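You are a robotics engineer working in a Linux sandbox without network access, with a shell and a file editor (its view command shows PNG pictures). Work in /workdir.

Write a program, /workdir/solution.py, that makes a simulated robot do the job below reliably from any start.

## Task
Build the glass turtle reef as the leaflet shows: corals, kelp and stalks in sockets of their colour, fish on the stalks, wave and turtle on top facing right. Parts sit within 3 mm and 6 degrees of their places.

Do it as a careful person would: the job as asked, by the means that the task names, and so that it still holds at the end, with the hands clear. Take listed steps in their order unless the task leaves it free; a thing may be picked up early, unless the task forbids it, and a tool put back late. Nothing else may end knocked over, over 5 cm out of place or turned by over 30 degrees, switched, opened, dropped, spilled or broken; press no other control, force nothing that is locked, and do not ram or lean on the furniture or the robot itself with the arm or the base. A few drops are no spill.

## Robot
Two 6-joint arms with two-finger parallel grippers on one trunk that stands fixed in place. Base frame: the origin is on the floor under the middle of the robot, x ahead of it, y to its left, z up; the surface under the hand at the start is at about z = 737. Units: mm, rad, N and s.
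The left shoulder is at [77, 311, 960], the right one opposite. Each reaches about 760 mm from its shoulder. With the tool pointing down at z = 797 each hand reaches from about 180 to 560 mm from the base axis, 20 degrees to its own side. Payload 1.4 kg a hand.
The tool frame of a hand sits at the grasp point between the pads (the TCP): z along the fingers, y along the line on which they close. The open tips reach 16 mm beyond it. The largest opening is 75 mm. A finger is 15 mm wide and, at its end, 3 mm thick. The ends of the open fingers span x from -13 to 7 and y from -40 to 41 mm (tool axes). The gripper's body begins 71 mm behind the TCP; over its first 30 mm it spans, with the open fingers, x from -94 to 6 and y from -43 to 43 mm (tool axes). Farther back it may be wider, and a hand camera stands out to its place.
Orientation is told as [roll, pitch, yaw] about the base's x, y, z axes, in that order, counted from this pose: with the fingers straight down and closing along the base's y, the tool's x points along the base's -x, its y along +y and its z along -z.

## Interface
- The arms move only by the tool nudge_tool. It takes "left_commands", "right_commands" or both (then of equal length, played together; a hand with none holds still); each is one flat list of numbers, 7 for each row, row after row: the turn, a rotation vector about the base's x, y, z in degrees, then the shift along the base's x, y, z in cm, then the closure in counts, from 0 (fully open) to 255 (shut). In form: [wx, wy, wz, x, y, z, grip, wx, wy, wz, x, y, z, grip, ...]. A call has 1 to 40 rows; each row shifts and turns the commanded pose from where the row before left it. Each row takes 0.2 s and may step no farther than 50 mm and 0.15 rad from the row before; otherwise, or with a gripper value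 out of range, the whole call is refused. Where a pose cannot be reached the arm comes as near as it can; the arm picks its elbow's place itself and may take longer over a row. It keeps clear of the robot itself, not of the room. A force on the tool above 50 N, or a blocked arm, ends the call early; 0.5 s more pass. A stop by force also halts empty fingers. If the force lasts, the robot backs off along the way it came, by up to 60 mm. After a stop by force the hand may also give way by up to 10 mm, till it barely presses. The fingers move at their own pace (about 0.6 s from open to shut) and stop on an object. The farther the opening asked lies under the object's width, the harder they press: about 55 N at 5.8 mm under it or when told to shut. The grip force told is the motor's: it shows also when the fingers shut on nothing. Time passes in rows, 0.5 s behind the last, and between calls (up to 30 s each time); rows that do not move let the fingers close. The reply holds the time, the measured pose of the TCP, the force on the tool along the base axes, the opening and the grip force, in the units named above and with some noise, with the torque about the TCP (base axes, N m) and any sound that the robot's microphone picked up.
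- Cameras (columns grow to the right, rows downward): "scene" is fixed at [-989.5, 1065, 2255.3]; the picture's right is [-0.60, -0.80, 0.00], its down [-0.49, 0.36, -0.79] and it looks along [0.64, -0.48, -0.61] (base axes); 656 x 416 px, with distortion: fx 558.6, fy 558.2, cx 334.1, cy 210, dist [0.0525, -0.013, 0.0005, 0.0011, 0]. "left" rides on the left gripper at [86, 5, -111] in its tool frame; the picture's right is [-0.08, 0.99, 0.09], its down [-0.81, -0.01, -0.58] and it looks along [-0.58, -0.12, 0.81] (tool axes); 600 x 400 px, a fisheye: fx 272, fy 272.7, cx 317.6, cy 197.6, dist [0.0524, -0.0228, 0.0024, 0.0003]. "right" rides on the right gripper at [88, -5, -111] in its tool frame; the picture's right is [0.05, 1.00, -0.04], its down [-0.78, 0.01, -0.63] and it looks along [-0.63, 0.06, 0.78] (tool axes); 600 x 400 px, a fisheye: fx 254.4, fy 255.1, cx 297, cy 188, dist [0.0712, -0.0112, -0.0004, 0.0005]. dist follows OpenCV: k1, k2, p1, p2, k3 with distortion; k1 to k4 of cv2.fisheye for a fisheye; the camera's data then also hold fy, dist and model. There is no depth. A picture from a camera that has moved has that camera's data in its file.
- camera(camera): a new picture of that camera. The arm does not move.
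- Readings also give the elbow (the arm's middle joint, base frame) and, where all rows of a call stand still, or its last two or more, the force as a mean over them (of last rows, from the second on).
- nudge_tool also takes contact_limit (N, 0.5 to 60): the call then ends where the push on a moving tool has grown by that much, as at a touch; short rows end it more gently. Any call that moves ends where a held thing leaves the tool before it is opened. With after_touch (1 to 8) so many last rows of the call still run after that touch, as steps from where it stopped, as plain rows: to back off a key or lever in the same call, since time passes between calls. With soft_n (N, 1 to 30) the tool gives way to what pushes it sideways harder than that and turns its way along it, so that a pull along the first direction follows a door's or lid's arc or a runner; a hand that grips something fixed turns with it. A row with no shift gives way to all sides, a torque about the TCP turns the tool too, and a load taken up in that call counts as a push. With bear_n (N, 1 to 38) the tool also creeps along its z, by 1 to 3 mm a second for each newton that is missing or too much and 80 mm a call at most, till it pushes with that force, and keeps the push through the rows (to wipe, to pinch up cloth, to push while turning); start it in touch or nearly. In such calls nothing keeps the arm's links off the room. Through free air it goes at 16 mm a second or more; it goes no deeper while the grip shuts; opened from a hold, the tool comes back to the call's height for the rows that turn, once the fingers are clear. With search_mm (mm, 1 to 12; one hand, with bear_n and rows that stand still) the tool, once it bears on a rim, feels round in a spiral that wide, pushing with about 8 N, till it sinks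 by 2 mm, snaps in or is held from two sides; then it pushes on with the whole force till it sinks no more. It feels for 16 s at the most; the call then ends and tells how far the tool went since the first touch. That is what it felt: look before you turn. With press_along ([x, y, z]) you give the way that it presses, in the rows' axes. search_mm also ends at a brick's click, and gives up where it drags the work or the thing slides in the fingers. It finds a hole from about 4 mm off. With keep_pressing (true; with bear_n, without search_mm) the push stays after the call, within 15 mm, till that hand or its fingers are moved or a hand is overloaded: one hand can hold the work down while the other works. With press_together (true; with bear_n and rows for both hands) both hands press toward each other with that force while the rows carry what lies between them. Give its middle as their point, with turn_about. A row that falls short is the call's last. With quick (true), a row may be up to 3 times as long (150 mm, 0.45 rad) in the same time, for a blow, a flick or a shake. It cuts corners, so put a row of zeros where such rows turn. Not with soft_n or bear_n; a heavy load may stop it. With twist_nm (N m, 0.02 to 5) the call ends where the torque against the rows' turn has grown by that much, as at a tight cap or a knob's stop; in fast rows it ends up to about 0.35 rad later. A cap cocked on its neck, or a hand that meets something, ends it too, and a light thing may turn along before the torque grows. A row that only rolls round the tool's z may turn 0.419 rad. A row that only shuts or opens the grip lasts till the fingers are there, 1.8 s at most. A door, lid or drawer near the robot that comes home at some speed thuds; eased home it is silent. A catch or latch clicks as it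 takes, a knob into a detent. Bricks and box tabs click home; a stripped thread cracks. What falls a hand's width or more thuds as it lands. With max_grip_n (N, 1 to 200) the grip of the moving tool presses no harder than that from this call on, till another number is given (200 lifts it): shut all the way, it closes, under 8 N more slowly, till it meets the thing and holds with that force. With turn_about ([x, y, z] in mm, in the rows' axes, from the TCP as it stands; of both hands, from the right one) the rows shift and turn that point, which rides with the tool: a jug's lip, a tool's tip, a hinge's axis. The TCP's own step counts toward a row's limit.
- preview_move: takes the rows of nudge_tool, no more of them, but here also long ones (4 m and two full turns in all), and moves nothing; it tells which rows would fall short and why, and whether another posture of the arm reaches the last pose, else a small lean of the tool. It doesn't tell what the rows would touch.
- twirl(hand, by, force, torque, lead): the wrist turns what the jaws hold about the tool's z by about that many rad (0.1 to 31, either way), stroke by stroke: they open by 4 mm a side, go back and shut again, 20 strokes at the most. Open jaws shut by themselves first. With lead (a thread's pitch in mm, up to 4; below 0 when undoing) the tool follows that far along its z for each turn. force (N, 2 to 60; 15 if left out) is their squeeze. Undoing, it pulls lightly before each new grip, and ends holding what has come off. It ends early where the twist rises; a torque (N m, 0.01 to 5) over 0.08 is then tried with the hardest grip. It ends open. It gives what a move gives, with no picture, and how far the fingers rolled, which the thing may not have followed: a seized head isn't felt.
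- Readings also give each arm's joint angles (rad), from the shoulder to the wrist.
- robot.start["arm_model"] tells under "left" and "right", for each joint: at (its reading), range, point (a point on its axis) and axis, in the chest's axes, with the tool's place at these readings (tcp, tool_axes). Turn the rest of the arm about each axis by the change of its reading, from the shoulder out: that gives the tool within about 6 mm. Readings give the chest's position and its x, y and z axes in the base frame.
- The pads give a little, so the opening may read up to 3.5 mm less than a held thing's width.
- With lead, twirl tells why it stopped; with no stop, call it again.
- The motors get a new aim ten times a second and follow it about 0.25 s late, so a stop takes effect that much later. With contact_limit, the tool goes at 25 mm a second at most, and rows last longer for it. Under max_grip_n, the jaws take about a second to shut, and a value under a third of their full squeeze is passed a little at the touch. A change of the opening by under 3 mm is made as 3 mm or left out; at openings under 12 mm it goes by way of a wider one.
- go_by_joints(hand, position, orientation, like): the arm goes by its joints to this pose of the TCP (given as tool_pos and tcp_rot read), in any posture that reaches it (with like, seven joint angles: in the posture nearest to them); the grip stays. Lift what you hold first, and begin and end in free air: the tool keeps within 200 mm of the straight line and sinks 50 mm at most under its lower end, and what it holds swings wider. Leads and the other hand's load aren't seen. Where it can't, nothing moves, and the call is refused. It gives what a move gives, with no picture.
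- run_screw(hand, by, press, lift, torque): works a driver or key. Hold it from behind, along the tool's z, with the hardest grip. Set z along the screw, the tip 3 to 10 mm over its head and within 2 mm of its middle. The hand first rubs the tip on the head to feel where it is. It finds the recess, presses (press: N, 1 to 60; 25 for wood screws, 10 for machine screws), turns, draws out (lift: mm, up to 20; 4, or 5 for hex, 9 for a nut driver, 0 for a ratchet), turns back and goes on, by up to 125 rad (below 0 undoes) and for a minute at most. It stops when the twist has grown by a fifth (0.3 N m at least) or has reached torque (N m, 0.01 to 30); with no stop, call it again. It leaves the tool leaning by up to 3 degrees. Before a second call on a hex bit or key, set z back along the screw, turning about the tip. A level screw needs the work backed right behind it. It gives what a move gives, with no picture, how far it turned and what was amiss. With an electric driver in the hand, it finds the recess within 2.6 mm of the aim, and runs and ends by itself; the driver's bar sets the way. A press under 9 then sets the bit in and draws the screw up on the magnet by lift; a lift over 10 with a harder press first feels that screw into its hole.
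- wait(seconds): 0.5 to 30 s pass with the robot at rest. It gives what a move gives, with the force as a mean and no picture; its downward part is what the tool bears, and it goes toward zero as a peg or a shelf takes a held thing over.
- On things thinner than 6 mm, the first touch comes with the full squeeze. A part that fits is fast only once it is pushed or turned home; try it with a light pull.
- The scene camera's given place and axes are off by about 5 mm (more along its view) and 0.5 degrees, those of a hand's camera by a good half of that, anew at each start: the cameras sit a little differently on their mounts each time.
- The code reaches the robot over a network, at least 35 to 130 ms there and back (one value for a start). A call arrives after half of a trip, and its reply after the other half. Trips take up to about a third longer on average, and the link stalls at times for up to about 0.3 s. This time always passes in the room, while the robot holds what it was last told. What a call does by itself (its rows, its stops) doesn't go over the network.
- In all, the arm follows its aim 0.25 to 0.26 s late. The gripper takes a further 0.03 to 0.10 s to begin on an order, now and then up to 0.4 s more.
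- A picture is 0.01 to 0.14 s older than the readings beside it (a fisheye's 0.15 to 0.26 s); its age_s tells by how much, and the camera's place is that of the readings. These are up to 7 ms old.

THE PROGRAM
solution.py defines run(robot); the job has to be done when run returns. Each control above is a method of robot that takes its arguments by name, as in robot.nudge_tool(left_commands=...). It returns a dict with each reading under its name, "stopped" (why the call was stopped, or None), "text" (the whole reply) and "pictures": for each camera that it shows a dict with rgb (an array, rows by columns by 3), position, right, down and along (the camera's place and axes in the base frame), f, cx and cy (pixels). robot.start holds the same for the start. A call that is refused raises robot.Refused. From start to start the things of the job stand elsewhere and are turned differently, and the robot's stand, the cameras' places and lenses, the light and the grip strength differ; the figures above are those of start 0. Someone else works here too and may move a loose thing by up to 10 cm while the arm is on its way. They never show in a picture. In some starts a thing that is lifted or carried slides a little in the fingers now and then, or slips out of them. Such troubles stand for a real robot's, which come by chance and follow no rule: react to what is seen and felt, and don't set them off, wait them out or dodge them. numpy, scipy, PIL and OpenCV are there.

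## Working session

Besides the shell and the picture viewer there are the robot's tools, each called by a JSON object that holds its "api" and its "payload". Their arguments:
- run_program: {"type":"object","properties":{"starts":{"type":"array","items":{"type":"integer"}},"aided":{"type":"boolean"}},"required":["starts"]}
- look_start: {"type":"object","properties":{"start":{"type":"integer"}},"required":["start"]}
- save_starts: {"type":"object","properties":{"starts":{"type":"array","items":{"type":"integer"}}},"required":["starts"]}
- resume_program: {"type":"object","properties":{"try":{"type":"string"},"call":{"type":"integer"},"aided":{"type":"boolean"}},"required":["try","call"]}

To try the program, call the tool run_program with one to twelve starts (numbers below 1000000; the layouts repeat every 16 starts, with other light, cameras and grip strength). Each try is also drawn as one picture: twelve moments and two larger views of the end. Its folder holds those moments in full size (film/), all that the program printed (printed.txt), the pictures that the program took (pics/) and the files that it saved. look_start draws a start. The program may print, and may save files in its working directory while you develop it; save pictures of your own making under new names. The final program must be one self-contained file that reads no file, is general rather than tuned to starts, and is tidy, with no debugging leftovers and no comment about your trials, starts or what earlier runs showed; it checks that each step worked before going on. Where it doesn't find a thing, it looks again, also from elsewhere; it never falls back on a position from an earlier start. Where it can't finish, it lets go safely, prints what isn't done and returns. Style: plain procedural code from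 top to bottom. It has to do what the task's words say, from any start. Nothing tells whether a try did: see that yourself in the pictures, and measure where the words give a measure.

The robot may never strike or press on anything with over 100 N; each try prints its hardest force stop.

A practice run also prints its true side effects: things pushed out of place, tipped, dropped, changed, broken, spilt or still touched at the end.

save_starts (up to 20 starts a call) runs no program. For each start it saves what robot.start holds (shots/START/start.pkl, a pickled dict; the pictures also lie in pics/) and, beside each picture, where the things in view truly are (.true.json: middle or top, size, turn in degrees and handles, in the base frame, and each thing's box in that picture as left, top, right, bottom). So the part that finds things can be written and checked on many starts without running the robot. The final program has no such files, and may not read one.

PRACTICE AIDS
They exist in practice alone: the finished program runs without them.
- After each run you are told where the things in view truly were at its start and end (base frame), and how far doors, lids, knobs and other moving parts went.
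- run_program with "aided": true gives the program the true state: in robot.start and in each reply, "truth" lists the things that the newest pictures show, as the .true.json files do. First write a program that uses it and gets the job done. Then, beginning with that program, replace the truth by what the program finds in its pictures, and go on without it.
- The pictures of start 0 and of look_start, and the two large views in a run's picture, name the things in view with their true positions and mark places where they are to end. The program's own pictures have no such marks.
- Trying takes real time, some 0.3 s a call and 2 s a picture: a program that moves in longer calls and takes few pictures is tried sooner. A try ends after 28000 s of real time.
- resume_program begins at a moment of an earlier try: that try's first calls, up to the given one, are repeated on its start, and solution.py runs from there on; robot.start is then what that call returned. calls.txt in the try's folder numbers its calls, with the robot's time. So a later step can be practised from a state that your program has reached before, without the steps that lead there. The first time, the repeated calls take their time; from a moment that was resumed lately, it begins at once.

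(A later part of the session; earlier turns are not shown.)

```bash
cd /workdir; ls; wc -l src/*.py dev/*.py; cat src/a_geom.py src/b_kit.py
```

```text
dev
pics
runs
shots
solution.py
src
start0
tmp
   164 src/a_geom.py
    67 src/b_kit.py
    91 src/b_parts.py
   121 src/c_state.py
   195 src/d_see.py
   230 src/e_find.py
    65 src/f_move.py
   197 src/g_plan.py
    54 src/h_survey.py
    16 src/i_grip.py
    24 dev/ba0.py
    33 dev/base0.py
    45 dev/base1.py
     9 dev/build.py
    27 dev/cal1.py
    23 dev/fing.py
    36 dev/fing2.py
   111 dev/fit0.py
    33 dev/harness.py
    17 dev/kin0.py
    32 dev/kinfit.py
    81 dev/lib.py
    19 dev/mont.py
    30 dev/ortho.py
    21 dev/sf_wave.py
    40 dev/shapefit.py
    10 dev/t1.py
     9 dev/t2.py
     6 dev/t3.py
     8 dev/t_cls.py
    31 dev/t_col.py
    18 dev/t_find.py
    15 dev/t_fric.py
    18 dev/t_hue.py
    27 dev/t_ik.py
    10 dev/t_wave.py
    19 dev/x_feel.py
    10 dev/x_fold.py
    16 dev/x_scan.py
    25 dev/x_survey.py
  2003 total
import cv2
import numpy as np
from scipy import ndimage
from scipy.linalg import block_diag
from scipy.optimize import linear_sum_assignment
from scipy.spatial import ConvexHull, cKDTree
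from scipy.spatial.transform import Rotation

# ---------------------------------------------------------------- poses (4 x 4, mm)

HANDS = ("left", "right")
DOWN = np.diag([-1.0, 1.0, -1.0])
EX, EY, EZ = np.eye(3)


def unit(v):
    return v / (np.linalg.norm(v, axis=-1, keepdims=True) + 1e-12)


def turn(vector):
    vector = np.array(vector, float)
    return cv2.Rodrigues(vector)[0] if vector.ndim == 1 else Rotation.from_rotvec(vector).as_matrix()


def turn_vector(matrix):
    return Rotation.from_matrix(matrix).as_rotvec()


def pose(axes=None, place=(0, 0, 0)):
    axes = np.eye(3) if axes is None else np.asarray(axes)
    place = np.asarray(place, float)
    out = np.zeros(np.broadcast_shapes(axes.shape[:-2], place.shape[:-1]) + (4, 4))
    out[..., :3, :3] = axes
    out[..., :3, 3] = place
    out[..., 3, 3] = 1
    return out


def inverse(t):
    return np.linalg.inv(t)


def apply(t, points):
    """The points as seen from outside a pose, or from outside each of many poses."""
    turned = np.asarray(points, t.dtype) @ np.swapaxes(t[..., :3, :3], -1, -2)
    return turned + (t[:3, 3] if t.ndim == 2 else t[..., None, :3, 3])


def shifted(t, by):
    out = np.array(t)
    out[..., :3, 3] += by
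    return out


def nudged(t, step):
    """The pose turned about its own origin by step[:3] and shifted by step[3:], both in outer axes."""
    return pose(turn(step[..., :3]) @ t[..., :3, :3], t[..., :3, 3] + step[..., 3:6])


def difference(a, b):
    """The step that nudges b into a."""
    return np.r_[turn_vector(a[:3, :3] @ b[:3, :3].T), a[:3, 3] - b[:3, 3]]


def wrap(angle):
    return (angle + np.pi) % (2 * np.pi) - np.pi


def tool_axes(yaw, lean):
    """Fingers that close on a level line and lean from straight down toward the heading yaw."""
    yaw, lean = np.broadcast_arrays(np.asarray(yaw, float), np.asarray(lean, float))
    y = np.stack([-np.sin(yaw), np.cos(yaw), 0 * yaw], -1)
    z = np.stack([np.cos(yaw) * np.sin(lean), np.sin(yaw) * np.sin(lean), -np.cos(lean)], -1)
    return np.stack([np.cross(y, z), y, z], -1)


# ---------------------------------------------------------------- the arms

ARM_FOOT = {"left": np.array([60.0, 300.0, 960.0]), "right": np.array([60.0, -300.0, 960.0])}
LINKS = np.array([[0, 0, 0], [20, 0, 0], [0, 0, 264], [-60, 0, 245], [0, 0, 74], [0, 0, 0], [44, 0, 166.3]], float)
AXES = np.array([EZ, EY, EY, EY, -EX, EZ])
JOINT_LOW = np.array([-2.0, -1.45, 0.55, -1.47, -1.45, -1.98])
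JOINT_HIGH = np.array([2.0, 1.98, 2.8, 1.47, 1.45, 1.98])


def arm_chain(hand, q):
    """The poses of the six links and of the tool."""
    links = [pose(None, ARM_FOOT[hand])]
    for j in range(6):
        links.append(links[-1] @ pose(turn(AXES[j] * q[..., j, None]), LINKS[j]))
    return links[1:] + [links[-1] @ pose(None, LINKS[6])]


def arm_joints(hand, t):
    """Joint angles for tool poses, and how far (rad) they stay inside their ranges; below 0 is out of reach."""
    x, z = t[..., :3, 0], t[..., :3, 2]
    wrist = t[..., :3, 3] - LINKS[6, 0] * x - LINKS[6, 2] * z - ARM_FOOT[hand]
    q1 = np.arctan2(wrist[..., 1], wrist[..., 0])
    out = np.stack([np.cos(q1), np.sin(q1), 0 * q1], -1)
    side = np.cross(EZ, out)
    slope = np.arctan2((z * out).sum(-1), z[..., 2]) % (2 * np.pi)
    q5 = np.arcsin(np.clip((z * side).sum(-1), -1, 1))
    ahead = np.hypot(wrist[..., 0], wrist[..., 1]) - LINKS[1, 0] - LINKS[4, 2] * np.sin(slope)
    up = wrist[..., 2] - LINKS[4, 2] * np.cos(slope)
    upper, fore = LINKS[2, 2], np.linalg.norm(LINKS[3])
    cosine = (ahead ** 2 + up ** 2 - upper ** 2 - fore ** 2) / (2 * upper * fore)
    bend = np.arccos(np.clip(cosine, -1, 1))
    q2 = np.arctan2(ahead, up) - np.arctan2(fore * np.sin(bend), upper + fore * np.cos(bend))
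    q3 = bend - np.arctan2(LINKS[3, 0], LINKS[3, 2])
    x0 = out * np.cos(slope)[..., None] - EZ * np.sin(slope)[..., None]
    q6 = np.arctan2((np.cross(x0, x) * z).sum(-1), (x0 * x).sum(-1))
    q = np.stack([q1, q2, q3, slope - q2 - q3, q5, q6], -1)
    room = np.minimum(q - JOINT_LOW, JOINT_HIGH - q).min(-1) - np.maximum(cosine - 1, 0)
    return q, room


# ---------------------------------------------------------------- cameras


def camera_pose(picture):
    axes = np.column_stack([picture["right"], picture["down"], picture["along"]])
    return pose(Rotation.from_matrix(axes).as_matrix(), picture["position"])


def project(lens, points):
    """Pixels of points given in the camera's axes."""
    k = lens["dist"]
    x, y, z = points[..., 0], points[..., 1], points[..., 2]
    if lens["model"] == "fisheye":
        r = np.hypot(x, y) + 1e-9
        angle = np.minimum(np.arctan2(r, z), 1.7)
        a2 = angle * angle
        gain = angle * (1 + a2 * (k[0] + a2 * (k[1] + a2 * (k[2] + a2 * k[3])))) / r
        u, v = x * gain, y * gain
    else:
        x, y = x / np.maximum(z, 1), y / np.maximum(z, 1)
        r2 = np.minimum(x * x + y * y, 1.5)
        gain = 1 + r2 * (k[0] + r2 * (k[1] + r2 * k[4]))
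        u = x * gain + 2 * k[2] * x * y + k[3] * (r2 + 2 * x * x)
        v = y * gain + k[2] * (r2 + 2 * y * y) + 2 * k[3] * x * y
    return np.stack([lens["f"] * u + lens["cx"], lens["fy"] * v + lens["cy"]], -1)


def rays(lens, pixels):
    """Unit directions, in the camera's axes, through pixels of a fisheye."""
    k = lens["dist"]
    pixels = np.asarray(pixels, float)
    u, v = (pixels[..., 0] - lens["cx"]) / lens["f"], (pixels[..., 1] - lens["cy"]) / lens["fy"]
    r = np.hypot(u, v) + 1e-9
    angle = r
    for _ in range(8):
        a2 = angle * angle
        angle = r / (1 + a2 * (k[0] + a2 * (k[1] + a2 * (k[2] + a2 * k[3]))))
    return np.stack([u / r * np.sin(angle), v / r * np.sin(angle), np.cos(angle)], -1)


def sample(image, pixels):
    """The image between its pixels; 0 outside."""
    flat = np.asarray(pixels, np.float32).reshape(-1, 2)
    count = len(flat)
    grid = np.zeros((count // 512 + 1, 512, 2), np.float32)
    grid.reshape(-1, 2)[:count] = flat
    values = cv2.remap(image, grid, None, cv2.INTER_LINEAR)
    return values.reshape((-1,) + image.shape[2:])[:count].reshape(np.shape(pixels)[:-1] + image.shape[2:])


# ---------------------------------------------------------------- the kit
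# Board frame: origin on the mat under the middle between the racks, x away from the robot, y to its left.
# These are the kit's proportions; its size and place are measured at each start.

COLOURS = dict(mat=(81, 80, 80), table=(168, 165, 162), wood=(188, 142, 96), sand=(226, 214, 188),
               label=(212, 203, 178), hole=(60, 45, 30), gold=(150, 102, 36), teal=(72, 178, 170),
               orange=(222, 130, 76), green=(78, 147, 66), purple=(145, 87, 172), pink=(222, 118, 164),
               yellow=(230, 205, 82))
SOCKETS = np.array([
    (67.30, 0.83), (63.37, 32.97), (51.00, 63.77), (28.33, 87.49), (-3.67, 93.43),
    (-31.61, 76.34), (-48.42, 48.64), (-56.41, 16.35), (-56.29, -17.18), (-48.15, -49.25),
    (-31.16, -76.80), (-3.15, -93.54), (28.86, -87.22), (51.25, -63.17), (63.54, -32.33)])
RINGS = "teal orange green purple teal orange pink yellow yellow pink purple teal orange green purple".split()
RACK_HOLES = np.array([(x, y) for x in (-66.0, 0.0, 66.0) for y in (-265, -215, -165, 165, 215, 265)])
RACK_TOP, BASE_TOP, TABLE_TOP = 17.1, 19.6, -9.5
MAT = (-197.8, 103.9, -292.4, 292.6)
RACKS = [(-80.9, 81.6, 150.0, 280.4), (-80.9, 81.6, -280.4, -150.0)]
MOUND_SLOT = np.array([5.0, 0.0, 40.2])
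WAVE_STAND = np.array([-146.05, 80.25, 18.9])
TURTLE_STAND = np.array([-146.0, -70.0, 18.9])
FISH_STANDS = np.array([(-136.6, y, 7.4) for y in (250.0, 177.0, -192.0)])
LEAFLET_FOOT, LEAFLET_HEIGHT = 108.0, 240.0
BASE_RADII = np.array([77.3, 109.5])
CLEATS = [(-79.3, 0.0, 180.0), (-57.5, 81.5, 145.0), (5.0, 115.5, 90.0), (67.5, 81.5, 35.0),
          (-57.5, -81.5, -145.0), (5.0, -115.5, -90.0), (67.5, -81.5, -35.0)]
CLEAT_SIZE = (5.5, 11.3, 7.5)


def board_edges():
    """Points on the board's sharp edges: place, outward direction, inner and outer colour, strictness."""
    rows = []

    def oval(middle, radii, count, inner, outer, strict):
        for a in np.arange(count) * 2 * np.pi / count:
            way = np.array([np.cos(a), np.sin(a)])
            rows.append(np.r_[middle + np.r_[way * radii, 0], unit(way / radii), 0,
                              COLOURS[inner], COLOURS[outer], strict])

    def frame(middle, half, gap, inner, outer, strict, yaw=0.0):
        axes = turn(EZ * np.radians(yaw)).T
        for k in (0, 1):
            count = max(2, round(2 * half[1 - k] / gap) - 1)
            for side in (-1, 1):
                for along in np.linspace(-1, 1, count + 2)[1:-1]:
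                    rows.append(np.r_[middle + axes[k] * side * half[k] + axes[1 - k] * along * half[1 - k],
                                      axes[k] * side, COLOURS[inner], COLOURS[outer], strict])

    def slab(box, z, *look):
        frame(np.array([sum(box[:2]) / 2, sum(box[2:]) / 2, z]), ((box[1] - box[0]) / 2, (box[3] - box[2]) / 2), *look)

    for place, colour in zip(SOCKETS, RINGS):
        oval(np.r_[place, BASE_TOP], 10.66, 20, colour, "sand", 0.8)
    oval(np.r_[MOUND_SLOT[:2], BASE_TOP], BASE_RADII, 64, "sand", "mat", 0.1)
    for rack in RACKS:
        slab(rack, RACK_TOP, 6, "wood", "mat", 0.2)
    slab(MAT, 0, 9, "mat", "table", 0.2)
    slab((-195.5, -180.0, 198.1, 284.1), 0, 6, "label", "mat", 0.7)
    slab((-43.9, -34.5, -13.3, 13.3), BASE_TOP, 4, "gold", "sand", 0.7)
    frame(WAVE_STAND, (18.8, 17.1), 5, "wood", "mat", 0.2)
    frame(WAVE_STAND, (7.85, 5.0), 3, "hole", "wood", 0.2)
    frame(MOUND_SLOT, (7.57, 4.71), 3, "hole", "sand", 0.6)
    return np.array(rows)


EDGES = board_edges()
```

```bash
cd /workdir; cat src/b_parts.py src/c_state.py src/d_see.py
```

```text
# ---------------------------------------------------------------- the parts
# Each part is a few convex pieces in a frame of its own: origin at its foot, z up, x the way it faces.
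# A piece has a colour and a weight that tells how closely it follows the true outline.

WOOD_HUE = 33
HUES = dict(red=(6, 13, 0.47), orange=(20.5, 8.5, 0.55), yellow=(48, 11, 0.5), green=(98, 32, 0.25),
            teal=(158, 32, 0.12), purple=(290, 38, 0.2), pink=(344, 23, 0.17))
BALL = 1.02 * np.array([(np.sqrt(1 - z * z) * np.cos(2.4 * k), np.sqrt(1 - z * z) * np.sin(2.4 * k), z)
                        for k, z in enumerate(np.linspace(-0.99, 0.99, 90))])


def box_corners(low, high):
    return np.array([(x, y, z) for x in (low[0], high[0]) for y in (low[1], high[1]) for z in (low[2], high[2])], float)


def block(x, y, bottom, top):
    return box_corners((-x, -y, bottom), (x, y, top))


def drum(*rims):
    """A round body through these rims: radius (or the two radii of an oval) and height."""
    angles = np.arange(20) * np.pi / 10
    return np.vstack([np.c_[np.c_[np.cos(angles), np.sin(angles)] * r, np.full(20, z)] for r, z in rims])


def egg(*middle_and_radii):
    return BALL * middle_and_radii[3:] + middle_and_radii[:3]


def limb(*eggs):
    return [np.r_[egg(*a), egg(*b)] for a, b in zip(eggs, eggs[1:])]


def pieces(colour, weight, *bodies):
    return [dict(hull=body[ConvexHull(body).vertices], colour=colour, weight=weight) for body in bodies]


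def coral(colour, weight, *crown):
    return (pieces(colour, 1, drum((3.8, 0), (3.8, 12.6)), drum((8.4, 12.6), (8.4, 20)))
            + pieces(colour, weight, *crown))


def turtle():
    flippers = (limb((14, 15, 19, 4, 4, 2), (17, 27, 20, 6, 6, 1.5), (12, 38, 20, 5, 5, 1.3), (0, 46, 19, 1.2, 1.2, 1))
                + limb((-17, 11, 18, 4, 4, 1.5), (-28, 18, 17, 1.3, 1.3, 1)))
    return pieces("green", 1, block(5.7, 3.7, 0, 14), egg(0, 0, 21, 22, 18.5, 9), egg(29, 0, 22, 8, 5.5, 5),
                  *flippers, *(flipper * (1, -1, 1) for flipper in flippers))


def wave():
    body = limb((-2.6, 0, 23.6, 8.7, 11.5, 4), (-7.9, 0, 34.6, 10, 15, 10), (-15.1, 0, 50, 8.6, 20, 8.6),
                (-16.7, 0, 64.1, 7.5, 21.5, 7.5), (-14.4, 0, 76.4, 6.2, 23, 6.2), (-5.3, 0, 89.1, 5, 23.5, 5),
                (6.3, 0, 94.5, 4.7, 22.3, 4.7), (20.5, 0, 94.3, 4, 20.3, 4), (31.2, 0, 88.2, 4, 16.5, 4),
                (34.7, 0, 78.3, 3, 14.5, 3), (30.3, 0, 68.5, 1.5, 10, 1.5), (23.2, 0, 68.7, 1, 4, 1))
    return (pieces("glass", 1, block(4.2, 7.2, 0, 15), block(10.3, 11.7, 15, 21.8), *body)
            + pieces("white", 0, block(11, 9.7, 94, 112)))


SHAPES = dict(
    anemone=coral("pink", 0.1, drum((6.5, 20), (10.5, 37), (6, 42))),
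    brain=coral("yellow", 1, egg(0, 0, 27.7, 11.1, 11.1, 10.6)),
    staghorn=coral("orange", 0, drum((3, 20), (9.9, 42), (4, 48.2))),
    sponge=coral("purple", 0.1, drum((8, 20), (8.8, 39), (6, 46.5))),
    kelp=coral("green", 0.05, drum((3, 20), (7, 35), (7, 52), (3, 68.7))),
    stalk=pieces("teal", 1, drum((3.78, 0), (3.78, 62.4))),
    fish=pieces("red", 1, drum((7.2, 0), (7.2, 10)), egg(0, 0, 16, 14.3, 7.4, 8))
    + pieces("red", 0.2, egg(-16.5, 0, 16, 3.2, 1.5, 7)),
    wave=wave(), turtle=turtle())
PEGS = ("anemone", "brain", "staghorn", "sponge", "stalk", "kelp")


def core_points(shape):
    """Points well inside a part's coloured pieces."""
    random, points = np.random.default_rng(0), []
    for piece in shape:
        if piece["colour"] == shape[0]["colour"]:
            hull, middle = piece["hull"], piece["hull"].mean(0)
            ends = random.choice(hull, (2, int(np.sqrt(ConvexHull(hull).area))))
            mixed = ends[0] + (ends[1] - ends[0]) * random.uniform(0, 0.5, (ends.shape[1], 1))
            points.append(middle + (mixed - middle) * (0.9 if piece["weight"] == 1 else (0.4, 0.4, 0.9)))
    return random.permutation(np.vstack(points))[:110]


CORES = {kind: core_points(shape) for kind, shape in SHAPES.items()}
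FIXTURES = ([box_corners((x0, y0, 0), (x1, y1, z)) for (x0, x1, y0, y1), z in zip([MAT] + RACKS, (0, RACK_TOP, RACK_TOP))]
            + [drum((r, z)) + EX * MOUND_SLOT[0] for r, z in ((BASE_RADII + 1, BASE_TOP), (35, 28), (30, 35), (25, MOUND_SLOT[2]))]
            + [apply(pose(turn(EZ * np.radians(yaw)), (x, y, 0)), block(*CLEAT_SIZE[:2], 0, CLEAT_SIZE[2])) for x, y, yaw in CLEATS]
            + [block(18.8, 17.1, 0, 0) + WAVE_STAND, block(16, 16, 0, 0) + TURTLE_STAND]
            + [drum((r, z)) + place for place in FISH_STANDS for r, z in ((10.5, 0), (4, 9))])


# ---------------------------------------------------------------- where the hands truly are
# The readings come from the motors. Every hand picture of the board tells the camera's true pose, and all
# of them together tell the board's place and size and each arm's joint zeros, footing and camera seat.

JOB = {}
ARM = {}
PLAY = np.radians([0.07, 0.0, 0.0, 0.0, 0.06, 0.05])
ARM_SPREAD = np.r_[np.radians([0.5, 0.5, 0.6, 2.5, 2.5, 3.0]), np.radians([0.3, 1.0, 0.3]), 5, 4, 5,
                   np.radians([0.25] * 3), 2.5, 2.5, 2.5]
SLOT = {"left": slice(5, 23), "right": slice(23, 41)}


def read_pose(hand):
    reading = JOB["reading"]
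    return pose(Rotation.from_euler("xyz", reading[hand + "_tcp_rot"]).as_matrix() @ DOWN, reading[hand + "_tool_pos"])


def other_hand(hand):
    return HANDS[hand == HANDS[0]]


def opening(hand):
    return JOB["reading"][hand + "_opening"]


def size():
    return JOB["fit"][4]


def begin(robot):
    usual = np.r_[470.0, 0.0, 755.0, 0.0, 1.0, np.zeros(36)]
    JOB.update(robot=robot, reading=robot.start, fit=usual.copy(), usual=usual, sightings=[], things=[], views=[],
               spread=np.r_[300.0, 300.0, 20.0, 1.0, 0.04, ARM_SPREAD, ARM_SPREAD])
    for hand in HANDS:
        now = read_pose(hand)
        ARM[hand] = dict(command=now, grip=0, slack=np.zeros(6), held=None, last=None, colours=dict(COLOURS),
                         seat=inverse(now) @ camera_pose(robot.start["pictures"][hand]),
                         lens=robot.start["pictures"][hand])


def board_from_base(hand=None, fit=None):
    fit = JOB["fit"] if fit is None else fit
    footing = nudged(np.eye(4), fit[SLOT[hand]][6:12]) if hand else np.eye(4)
    return footing @ inverse(pose(turn(EZ * fit[3]), fit[:3]))


def camera_seat(hand, fit=None):
    return nudged(ARM[hand]["seat"], (JOB["fit"] if fit is None else fit)[SLOT[hand]][12:18])


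def joint_errors(hand, q, fit=None):
    """What the joints' zeros and the sag under the arm's weight add to their readings."""
    slope = q[..., 1] + q[..., 2] + q[..., 3]
    sag = np.zeros(np.shape(q))
    sag[..., 1] = 0.005 * np.sin(q[..., 1])
    sag[..., 3] = 0.011 * np.sin(slope) * np.cos(q[..., 4])
    sag[..., 4] = 0.003 * np.cos(slope) * np.sin(q[..., 4])
    return sag + (JOB["fit"] if fit is None else fit)[SLOT[hand]][:6]


def true_pose(hand, q, fit=None):
    return board_from_base(hand, fit) @ arm_chain(hand, q + joint_errors(hand, q, fit))[-1]


def motor_joints(hand, tools):
    """Joint readings that bring the tool to poses on the board, and the room left in the joints' ranges."""
    q = arm_joints(hand, inverse(board_from_base(hand)) @ tools)[0]
    q = q - joint_errors(hand, q)
    return q, np.minimum(q - JOINT_LOW, JOINT_HIGH - q).min(-1)


def local_error(hand, tool):
    """What the last picture showed beyond the fit, fading with the way from there."""
    if ARM[hand]["last"] is None:
        return np.zeros(6)
    there, error = ARM[hand]["last"]
    way = difference(tool, there)
    return error * np.exp(-(np.linalg.norm(way[3:]) / 120) ** 2 - (np.linalg.norm(way[:3]) / 0.6) ** 2)


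def tool_now(hand):
    tool = true_pose(hand, arm_joints(hand, read_pose(hand))[0] + ARM[hand]["slack"])
    return nudged(tool, local_error(hand, tool))


def wobble(hand, q):
    """The covariance of what the fit can't foretell of a camera's pose."""
    camera = true_pose(hand, q) @ camera_seat(hand)
    steps = np.array([difference(true_pose(hand, q + e) @ camera_seat(hand), camera)
                      for e in np.diag(np.radians([0.07, 0.05, 0.05, 0.07, 0.07, 0.08]))])
    return steps.T @ steps + np.diag([0.0006] * 3 + [0.25] * 3) ** 2


def sighting_error(sighting, fit):
    seen = pose(sighting["camera"][:3, :3], sighting["camera"][:3, 3] * fit[4] / sighting["size"])
    return difference(true_pose(sighting["hand"], sighting["q"], fit) @ camera_seat(sighting["hand"], fit), seen)


def sighting_slopes(sighting):
    slopes, error = np.zeros((6, 41)), sighting_error(sighting, JOB["fit"])
    for k in [*range(5), *range(41)[SLOT[sighting["hand"]]]]:
        slopes[:, k] = (sighting_error(sighting, JOB["fit"] + 1e-5 * np.eye(41)[k]) - error) / 1e-5
    return slopes


def refit():
    few = len(JOB["sightings"]) < 12
    for _ in range(3 if few else 1):
        stiffness = np.diag(JOB["spread"] ** -2.0)
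        pull = stiffness @ (JOB["fit"] - JOB["usual"])
        for sighting in JOB["sightings"]:
            if few or "slopes" not in sighting:
                sighting["slopes"] = sighting_slopes(sighting)
            error = sighting_error(sighting, JOB["fit"])
            weight = sighting["weight"] / (1 if few else 1 + error @ sighting["weight"] @ error / 30)
            stiffness += sighting["slopes"].T @ weight @ sighting["slopes"]
            pull += sighting["slopes"].T @ weight @ error
        JOB["doubt"] = np.linalg.inv(stiffness)
        JOB["fit"] = JOB["fit"] - JOB["doubt"] @ pull


# ---------------------------------------------------------------- pictures

OPPONENT = np.array([[1, -1, 0], [0.5, 0.5, -1], [0.2, 0.2, 0.2]], np.float32).T
FINGER_EDGE = np.array([(7, 19.0, -45), (7, 6.5, -15.5), (7, 1.4, 13), (7, -0.5, 13),
                        (-4, -0.5, 13), (-18, -0.2, -1), (-38, 1.1, -21)])
FINGER_HULLS = [[(8, -1, 15), (8, 3, 15), (-5, -1, 15), (-5, 3, 15), (8, -1, -16), (8, 7, -16), (-36, -1, -16)],
                [(8, 7, -15), (8, -1, -15), (-36, -1, -16), (8, 21, -45), (8, 27, -62), (-95, -1, -46),
                 (8, -1, -75), (8, 27, -75), (-95, -1, -75)]]
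WRIST_HULLS = [box_corners((-80, -36, -150), (-8, 36, -80)), box_corners((-80, -36, -250), (-8, 36, -150)),
               box_corners((-10, -20, -130), (102, 20, -94))]
PLATFORM = box_corners((-300, -445, 0), (166, 445, 855))


def tone(rgb):
    return np.log(np.asarray(rgb, np.float32) + 12) @ OPPONENT


def paint(mask, lens, hulls, value=1):
    """Fills in convex bodies that are given in the camera's axes."""
    for hull in hulls:
        if (hull[:, 2] > 0.1 * np.linalg.norm(hull, axis=1)).all():
            cv2.fillConvexPoly(mask, cv2.convexHull((project(lens, hull) * 8).round().astype(np.int32)), value, shift=3)
    return mask


def hand_hulls(gap):
    fingers = [(np.array(hull) + EY * gap / 2) * (1, side, 1) for hull in FINGER_HULLS for side in (-1, 1)]
    return fingers + [box_corners((-95, y, -90), (9, y + 24, -47)) for y in (-48, -24, 0, 24)]


def open_sight(hand, lens):
    """The pixels of a hand's camera that its own gripper and the lens's rim leave free."""
    rows, columns = np.indices(lens["rgb"].shape[:2])
    hidden = (np.hypot(columns - lens["cx"], rows - lens["cy"]) > 1.1 * lens["f"]).astype(np.uint8)
    seat = inverse(camera_seat(hand))
    hulls = hand_hulls(opening(hand)) + WRIST_HULLS[:1]
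    return 1 - cv2.dilate(paint(hidden, lens, [apply(seat, hull) for hull in hulls]), np.ones((3, 3)))


def peak(values, index):
    """Where between its neighbours each row's value at index peaks."""
    index = np.clip(index, 1, values.shape[1] - 2)
    a, b, c = (values[np.arange(len(index)), index + k] for k in (-1, 0, 1))
    return index + np.clip(0.5 * (a - c) / np.minimum(a - 2 * b + c, -1e-6), -1, 1)


def find_board_edges(view, camera, free, reach):
    """For the model's edge points that show: the point, the pixel where its edge is seen, and the edge's normal."""
    points, outward, back = EDGES[:, :3] * size(), EDGES[:, 3:6], inverse(camera)
    pixels = project(view, apply(back, points))
    along = unit(project(view, apply(back, points + np.cross(EZ, outward))) - pixels)
    normal = along[:, ::-1] * (1, -1)
    spread = ((project(view, apply(back, points + outward)) - pixels) * normal).sum(1)
    normal *= np.sign(spread)[:, None]
    steps = np.arange(-reach - 2, reach + 2.01, 0.5)
    grid = pixels[:, None] + normal[:, None] * steps[:, None]
    profile = sum(sample(view["image"], grid + along[:, None] * k) for k in (-1, 0, 1)) / 3
    visible = sample(free, grid) > 0.99
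    wanted = tone(EDGES[:, 6:9]) - tone(EDGES[:, 9:12])
    change = tone(profile[:, :-8]) - tone(profile[:, 8:])
    match = (change * unit(wanted)[:, None]).sum(2)
    good = (match > EDGES[:, 12:13] * np.linalg.norm(change, axis=2)) & visible[:, :-8] & visible[:, 8:]
    good &= match > 0.25 * np.linalg.norm(wanted, axis=1)[:, None]
    slope = np.linalg.norm(profile[:, 2:-6] - profile[:, 6:-2], axis=2)
    good &= slope >= ndimage.maximum_filter1d(slope, 3, axis=1, mode="constant", cval=1e9)
    score = good * slope * np.exp(-0.5 * (steps[4:-4] / reach) ** 2)
    offset = steps[4] + 0.5 * peak(slope, score.argmax(1))
    expected = visible[:, len(steps) // 2] & (abs(spread) > 0.3)
    found = expected & (score.max(1) > 8)
    return points[found], (pixels + normal * offset[:, None])[found], normal[found], expected.sum()


def edge_misses(view, camera, points, pixels, normals):
    """How many pixels each point lies off its edge, and how that changes as the point shifts."""
    local = apply(inverse(camera), points + np.r_[np.zeros((1, 3)), 0.01 * np.eye(3)][:, None])
    miss = ((project(view, local) - pixels) * normals).sum(-1)
    return miss[0], (miss[1:] - miss[0]).T / 0.01


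def fit_camera(view, camera, guess, doubt, free, reaches):
    """Lays the board's edges on the picture. Gives the pose, how firmly they hold it, and how many fit of how many."""
    hold = np.linalg.inv(doubt)
    for reach in reaches:
        points, pixels, normals, expected = find_board_edges(view, camera, free, reach)
        for _ in range(4):
            miss, slope = edge_misses(view, camera, points, pixels, normals)
            slopes = -np.c_[np.cross(points - camera[:3, 3], slope), slope]
            weight = 1 / (1 + (miss / (0.3 * reach)) ** 2) ** 2 / (0.2 * reach) ** 2
            firmness = slopes.T @ (slopes * weight[:, None])
            pull = slopes.T @ (weight * miss) + hold @ difference(camera, guess)
            camera = nudged(camera, -np.linalg.solve(firmness + hold, pull))
    return camera, firmness, (abs(miss) < 0.7).sum(), expected


def search_camera(view, guess, doubt, free):
    """Finds the board from a rough guess: ever narrower draws of poses, scored by the colours they expect."""
    flat = np.array([(x, y, 0) for x in range(-185, 100, 28) for y in range(-280, 290, 28)], float)
    on_rack = (abs(flat[:, 0]) < RACKS[0][1]) & (abs(flat[:, 1]) > RACKS[0][2])
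    on_base = np.linalg.norm((flat[:, :2] - MOUND_SLOT[:2]) / BASE_RADII, axis=1) < 1
    flat[:, 2] = RACK_TOP * (on_rack | on_base)
    names = np.where(on_rack, "wood", np.where(on_base, "sand", "mat"))
    edges = EDGES[::3]
    wanted = tone(np.r_[[COLOURS[name] for name in names], edges[:, 6:9], edges[:, 9:12]]) * (1, 1, 1.5)
    random, middle, scatter = np.random.default_rng(0), np.zeros(6), doubt
    for count, blur in ((9000, 9), (2500, 7), (1200, 5), (800, 4), (600, 3), (600, 2), (600, 1.5), (600, 1.5)):
        apart = edges[:, 3:6] * np.where(edges[:, 12:13] > 0.5, 2.5, 2 * blur)
        points = np.r_[flat, edges[:, :3] - apart, edges[:, :3] + apart] * size()
        image = tone(cv2.GaussianBlur(view["image"], (0, 0), blur)) * np.float32((1, 1, 1.5))
        steps = random.multivariate_normal(middle, scatter, count, method="cholesky")
        scores = []
        for part in np.array_split(steps, count // 300):
            axes = Rotation.from_rotvec(part[:, :3]).as_matrix() @ guess[:3, :3]
            pixels = project(view, ((points - guess[:3, 3] - part[:, None, 3:]) @ axes).astype(np.float32))
            shown = sample(free, pixels)[..., None]
            total = shown.sum(1, keepdims=True) + 1e-3
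            a, b = ((c - (c * shown).sum(1, keepdims=True) / total) * shown for c in (sample(image, pixels), wanted))
            alike = (a * b).sum((1, 2)) / np.sqrt((a * a).sum((1, 2)) * (b * b).sum((1, 2)) + 1e-6)
            scores.append(alike * np.minimum(total.ravel() / (0.4 * len(points)), 1))
        best = steps[np.argsort(-np.concatenate(scores))[:30]]
        middle = best[:10].mean(0)
        scatter = 1.3 * np.cov(best.T) + 0.03 * scatter
    return nudged(guess, middle)


def look(hand, touching=False):
    """Takes a picture and works out from the board in it where the camera, and so the tool, truly is."""
    view = dict(JOB["robot"].camera(camera=hand)["pictures"][hand], hand=hand, gap=opening(hand), size=size())
    view["image"] = view["rgb"].astype(np.float32)
    view["sight"] = open_sight(hand, view)
    q = arm_joints(hand, camera_pose(view) @ inverse(ARM[hand]["seat"]))[0] + ARM[hand]["slack"]
    foretold = true_pose(hand, q)
    guess = foretold @ camera_seat(hand)
    sighting = dict(hand=hand, q=q, camera=guess, size=size())
    slopes, loose = sighting_slopes(sighting), wobble(hand, q)
    doubt = slopes @ JOB["doubt"] @ slopes.T + loose * (9 if touching else 2)
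    view.update(camera=guess, other=dict(tool=tool_now(other_hand(hand)), gap=opening(other_hand(hand))))
    free = free_sight(view)
    unsure = np.trace(doubt[:3, :3]) > 0.02 ** 2 or np.trace(doubt[3:, 3:]) > 6 ** 2
    for searching in (True,) if unsure else (False, True):
        wide = doubt if unsure or not searching else 16 * doubt
        first = search_camera(view, guess, wide, free) if searching else guess
        camera, firmness, fitting, expected = fit_camera(view, first, guess, wide, free,
                                                         (12, 8, 5, 3, 2) if searching else (6, 3, 2))
        view["located"] = fitting > max(0.35 * expected, 100 if unsure else 25)
        if view["located"] or expected < 60:
            break
    view["camera"] = camera if view["located"] else nudged(foretold, local_error(hand, foretold)) @ camera_seat(hand)
    view["tool"] = view["camera"] @ inverse(camera_seat(hand))
    note("look", hand, "%d/%d" % (fitting, expected), "S" * searching, difference(view["tool"], foretold) * [57, 57, 57, 1, 1, 1], "" if view["located"] else "NOT LOCATED")  # DEV
    if view["located"]:
        if not touching:
            noise = np.linalg.inv(firmness + 0.01 * np.linalg.inv(doubt))
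            JOB["sightings"].append(dict(sighting, camera=camera, weight=np.linalg.inv(loose + noise)))
            refit()
        ARM[hand]["last"] = (view["tool"], difference(camera @ inverse(camera_seat(hand)), true_pose(hand, q)))
    balance(view)
    JOB["views"] = JOB["views"][-15:] + [view]
    keep_view(view)  # DEV
    return view


def seat_camera(hand, views):
    """Finds from the fingers' outlines where the camera sits on the hand."""
    pairs = zip(FINGER_EDGE, FINGER_EDGE[1:], (10, 10, 0, 2, 8, 6))
    edge = np.array([np.r_[a + (b - a) * t, unit(b - a)] for a, b, n in pairs for t in np.linspace(0, 1, n + 2)[1:-1]])
    seat, bloom = camera_seat(hand), 0.4
    for reach in (9, 4, 3):
        misses, slopes = [], []
        for view in views:
            for side in (-1, 1):
                points = (edge[:, :3] + EY * view["gap"] / 2) * (1, side, 1)
                pixels = project(view, apply(inverse(seat), points))
                ahead = project(view, apply(inverse(seat), points + 0.1 * side * edge[:, 3:] * (1, side, 1)))
                normals = unit(ahead - pixels)[:, ::-1] * (-1, 1)
                steps = np.arange(-reach - 1, reach + 1.01, 0.5)
                profile = sample(view["rgb"].astype(np.float32).mean(2), pixels[:, None] + normals[:, None] * steps[:, None])
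                rise = profile[:, 4:] - profile[:, :-4]
                seen = pixels + normals * (steps[2] + 0.5 * peak(rise, rise.argmax(1)))[:, None]
                miss, slope = edge_misses(view, seat, points, seen, normals)
                clear = (rise.max(1) > 22) & (profile[:, 0] < 0.6 * profile[:, -1])
                misses.append(miss[clear])
                slopes.append(-np.c_[slope, np.ones(len(slope))][clear])
        miss, slopes, step = np.concatenate(misses) - bloom, np.vstack(slopes), np.zeros(4)
        for _ in range(6):
            weight = 1 / (1 + ((miss + slopes @ step) / (0.2 * reach)) ** 2)
            step = -np.linalg.solve(slopes.T @ (slopes * weight[:, None]) + np.diag([0.2, 0.2, 0.2, 5]),
                                    slopes.T @ (weight * miss))
        seat, bloom = shifted(seat, step[:3]), bloom + step[3]
    note("seat", hand, seat[:3, 3] - ARM[hand]["seat"][:3, 3], "kin", JOB["fit"][SLOT[hand]][15:18], "bloom %.2f" % bloom, len(miss), "%.2f" % np.median(abs(miss)))  # DEV
    if (abs(miss) < 0.7).sum() > 60:
        JOB["usual"][SLOT[hand]][15:18] = seat[:3, 3] - ARM[hand]["seat"][:3, 3]
        JOB["spread"][SLOT[hand]][15:18] = 0.3, 0.15, 0.4
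        refit()
```

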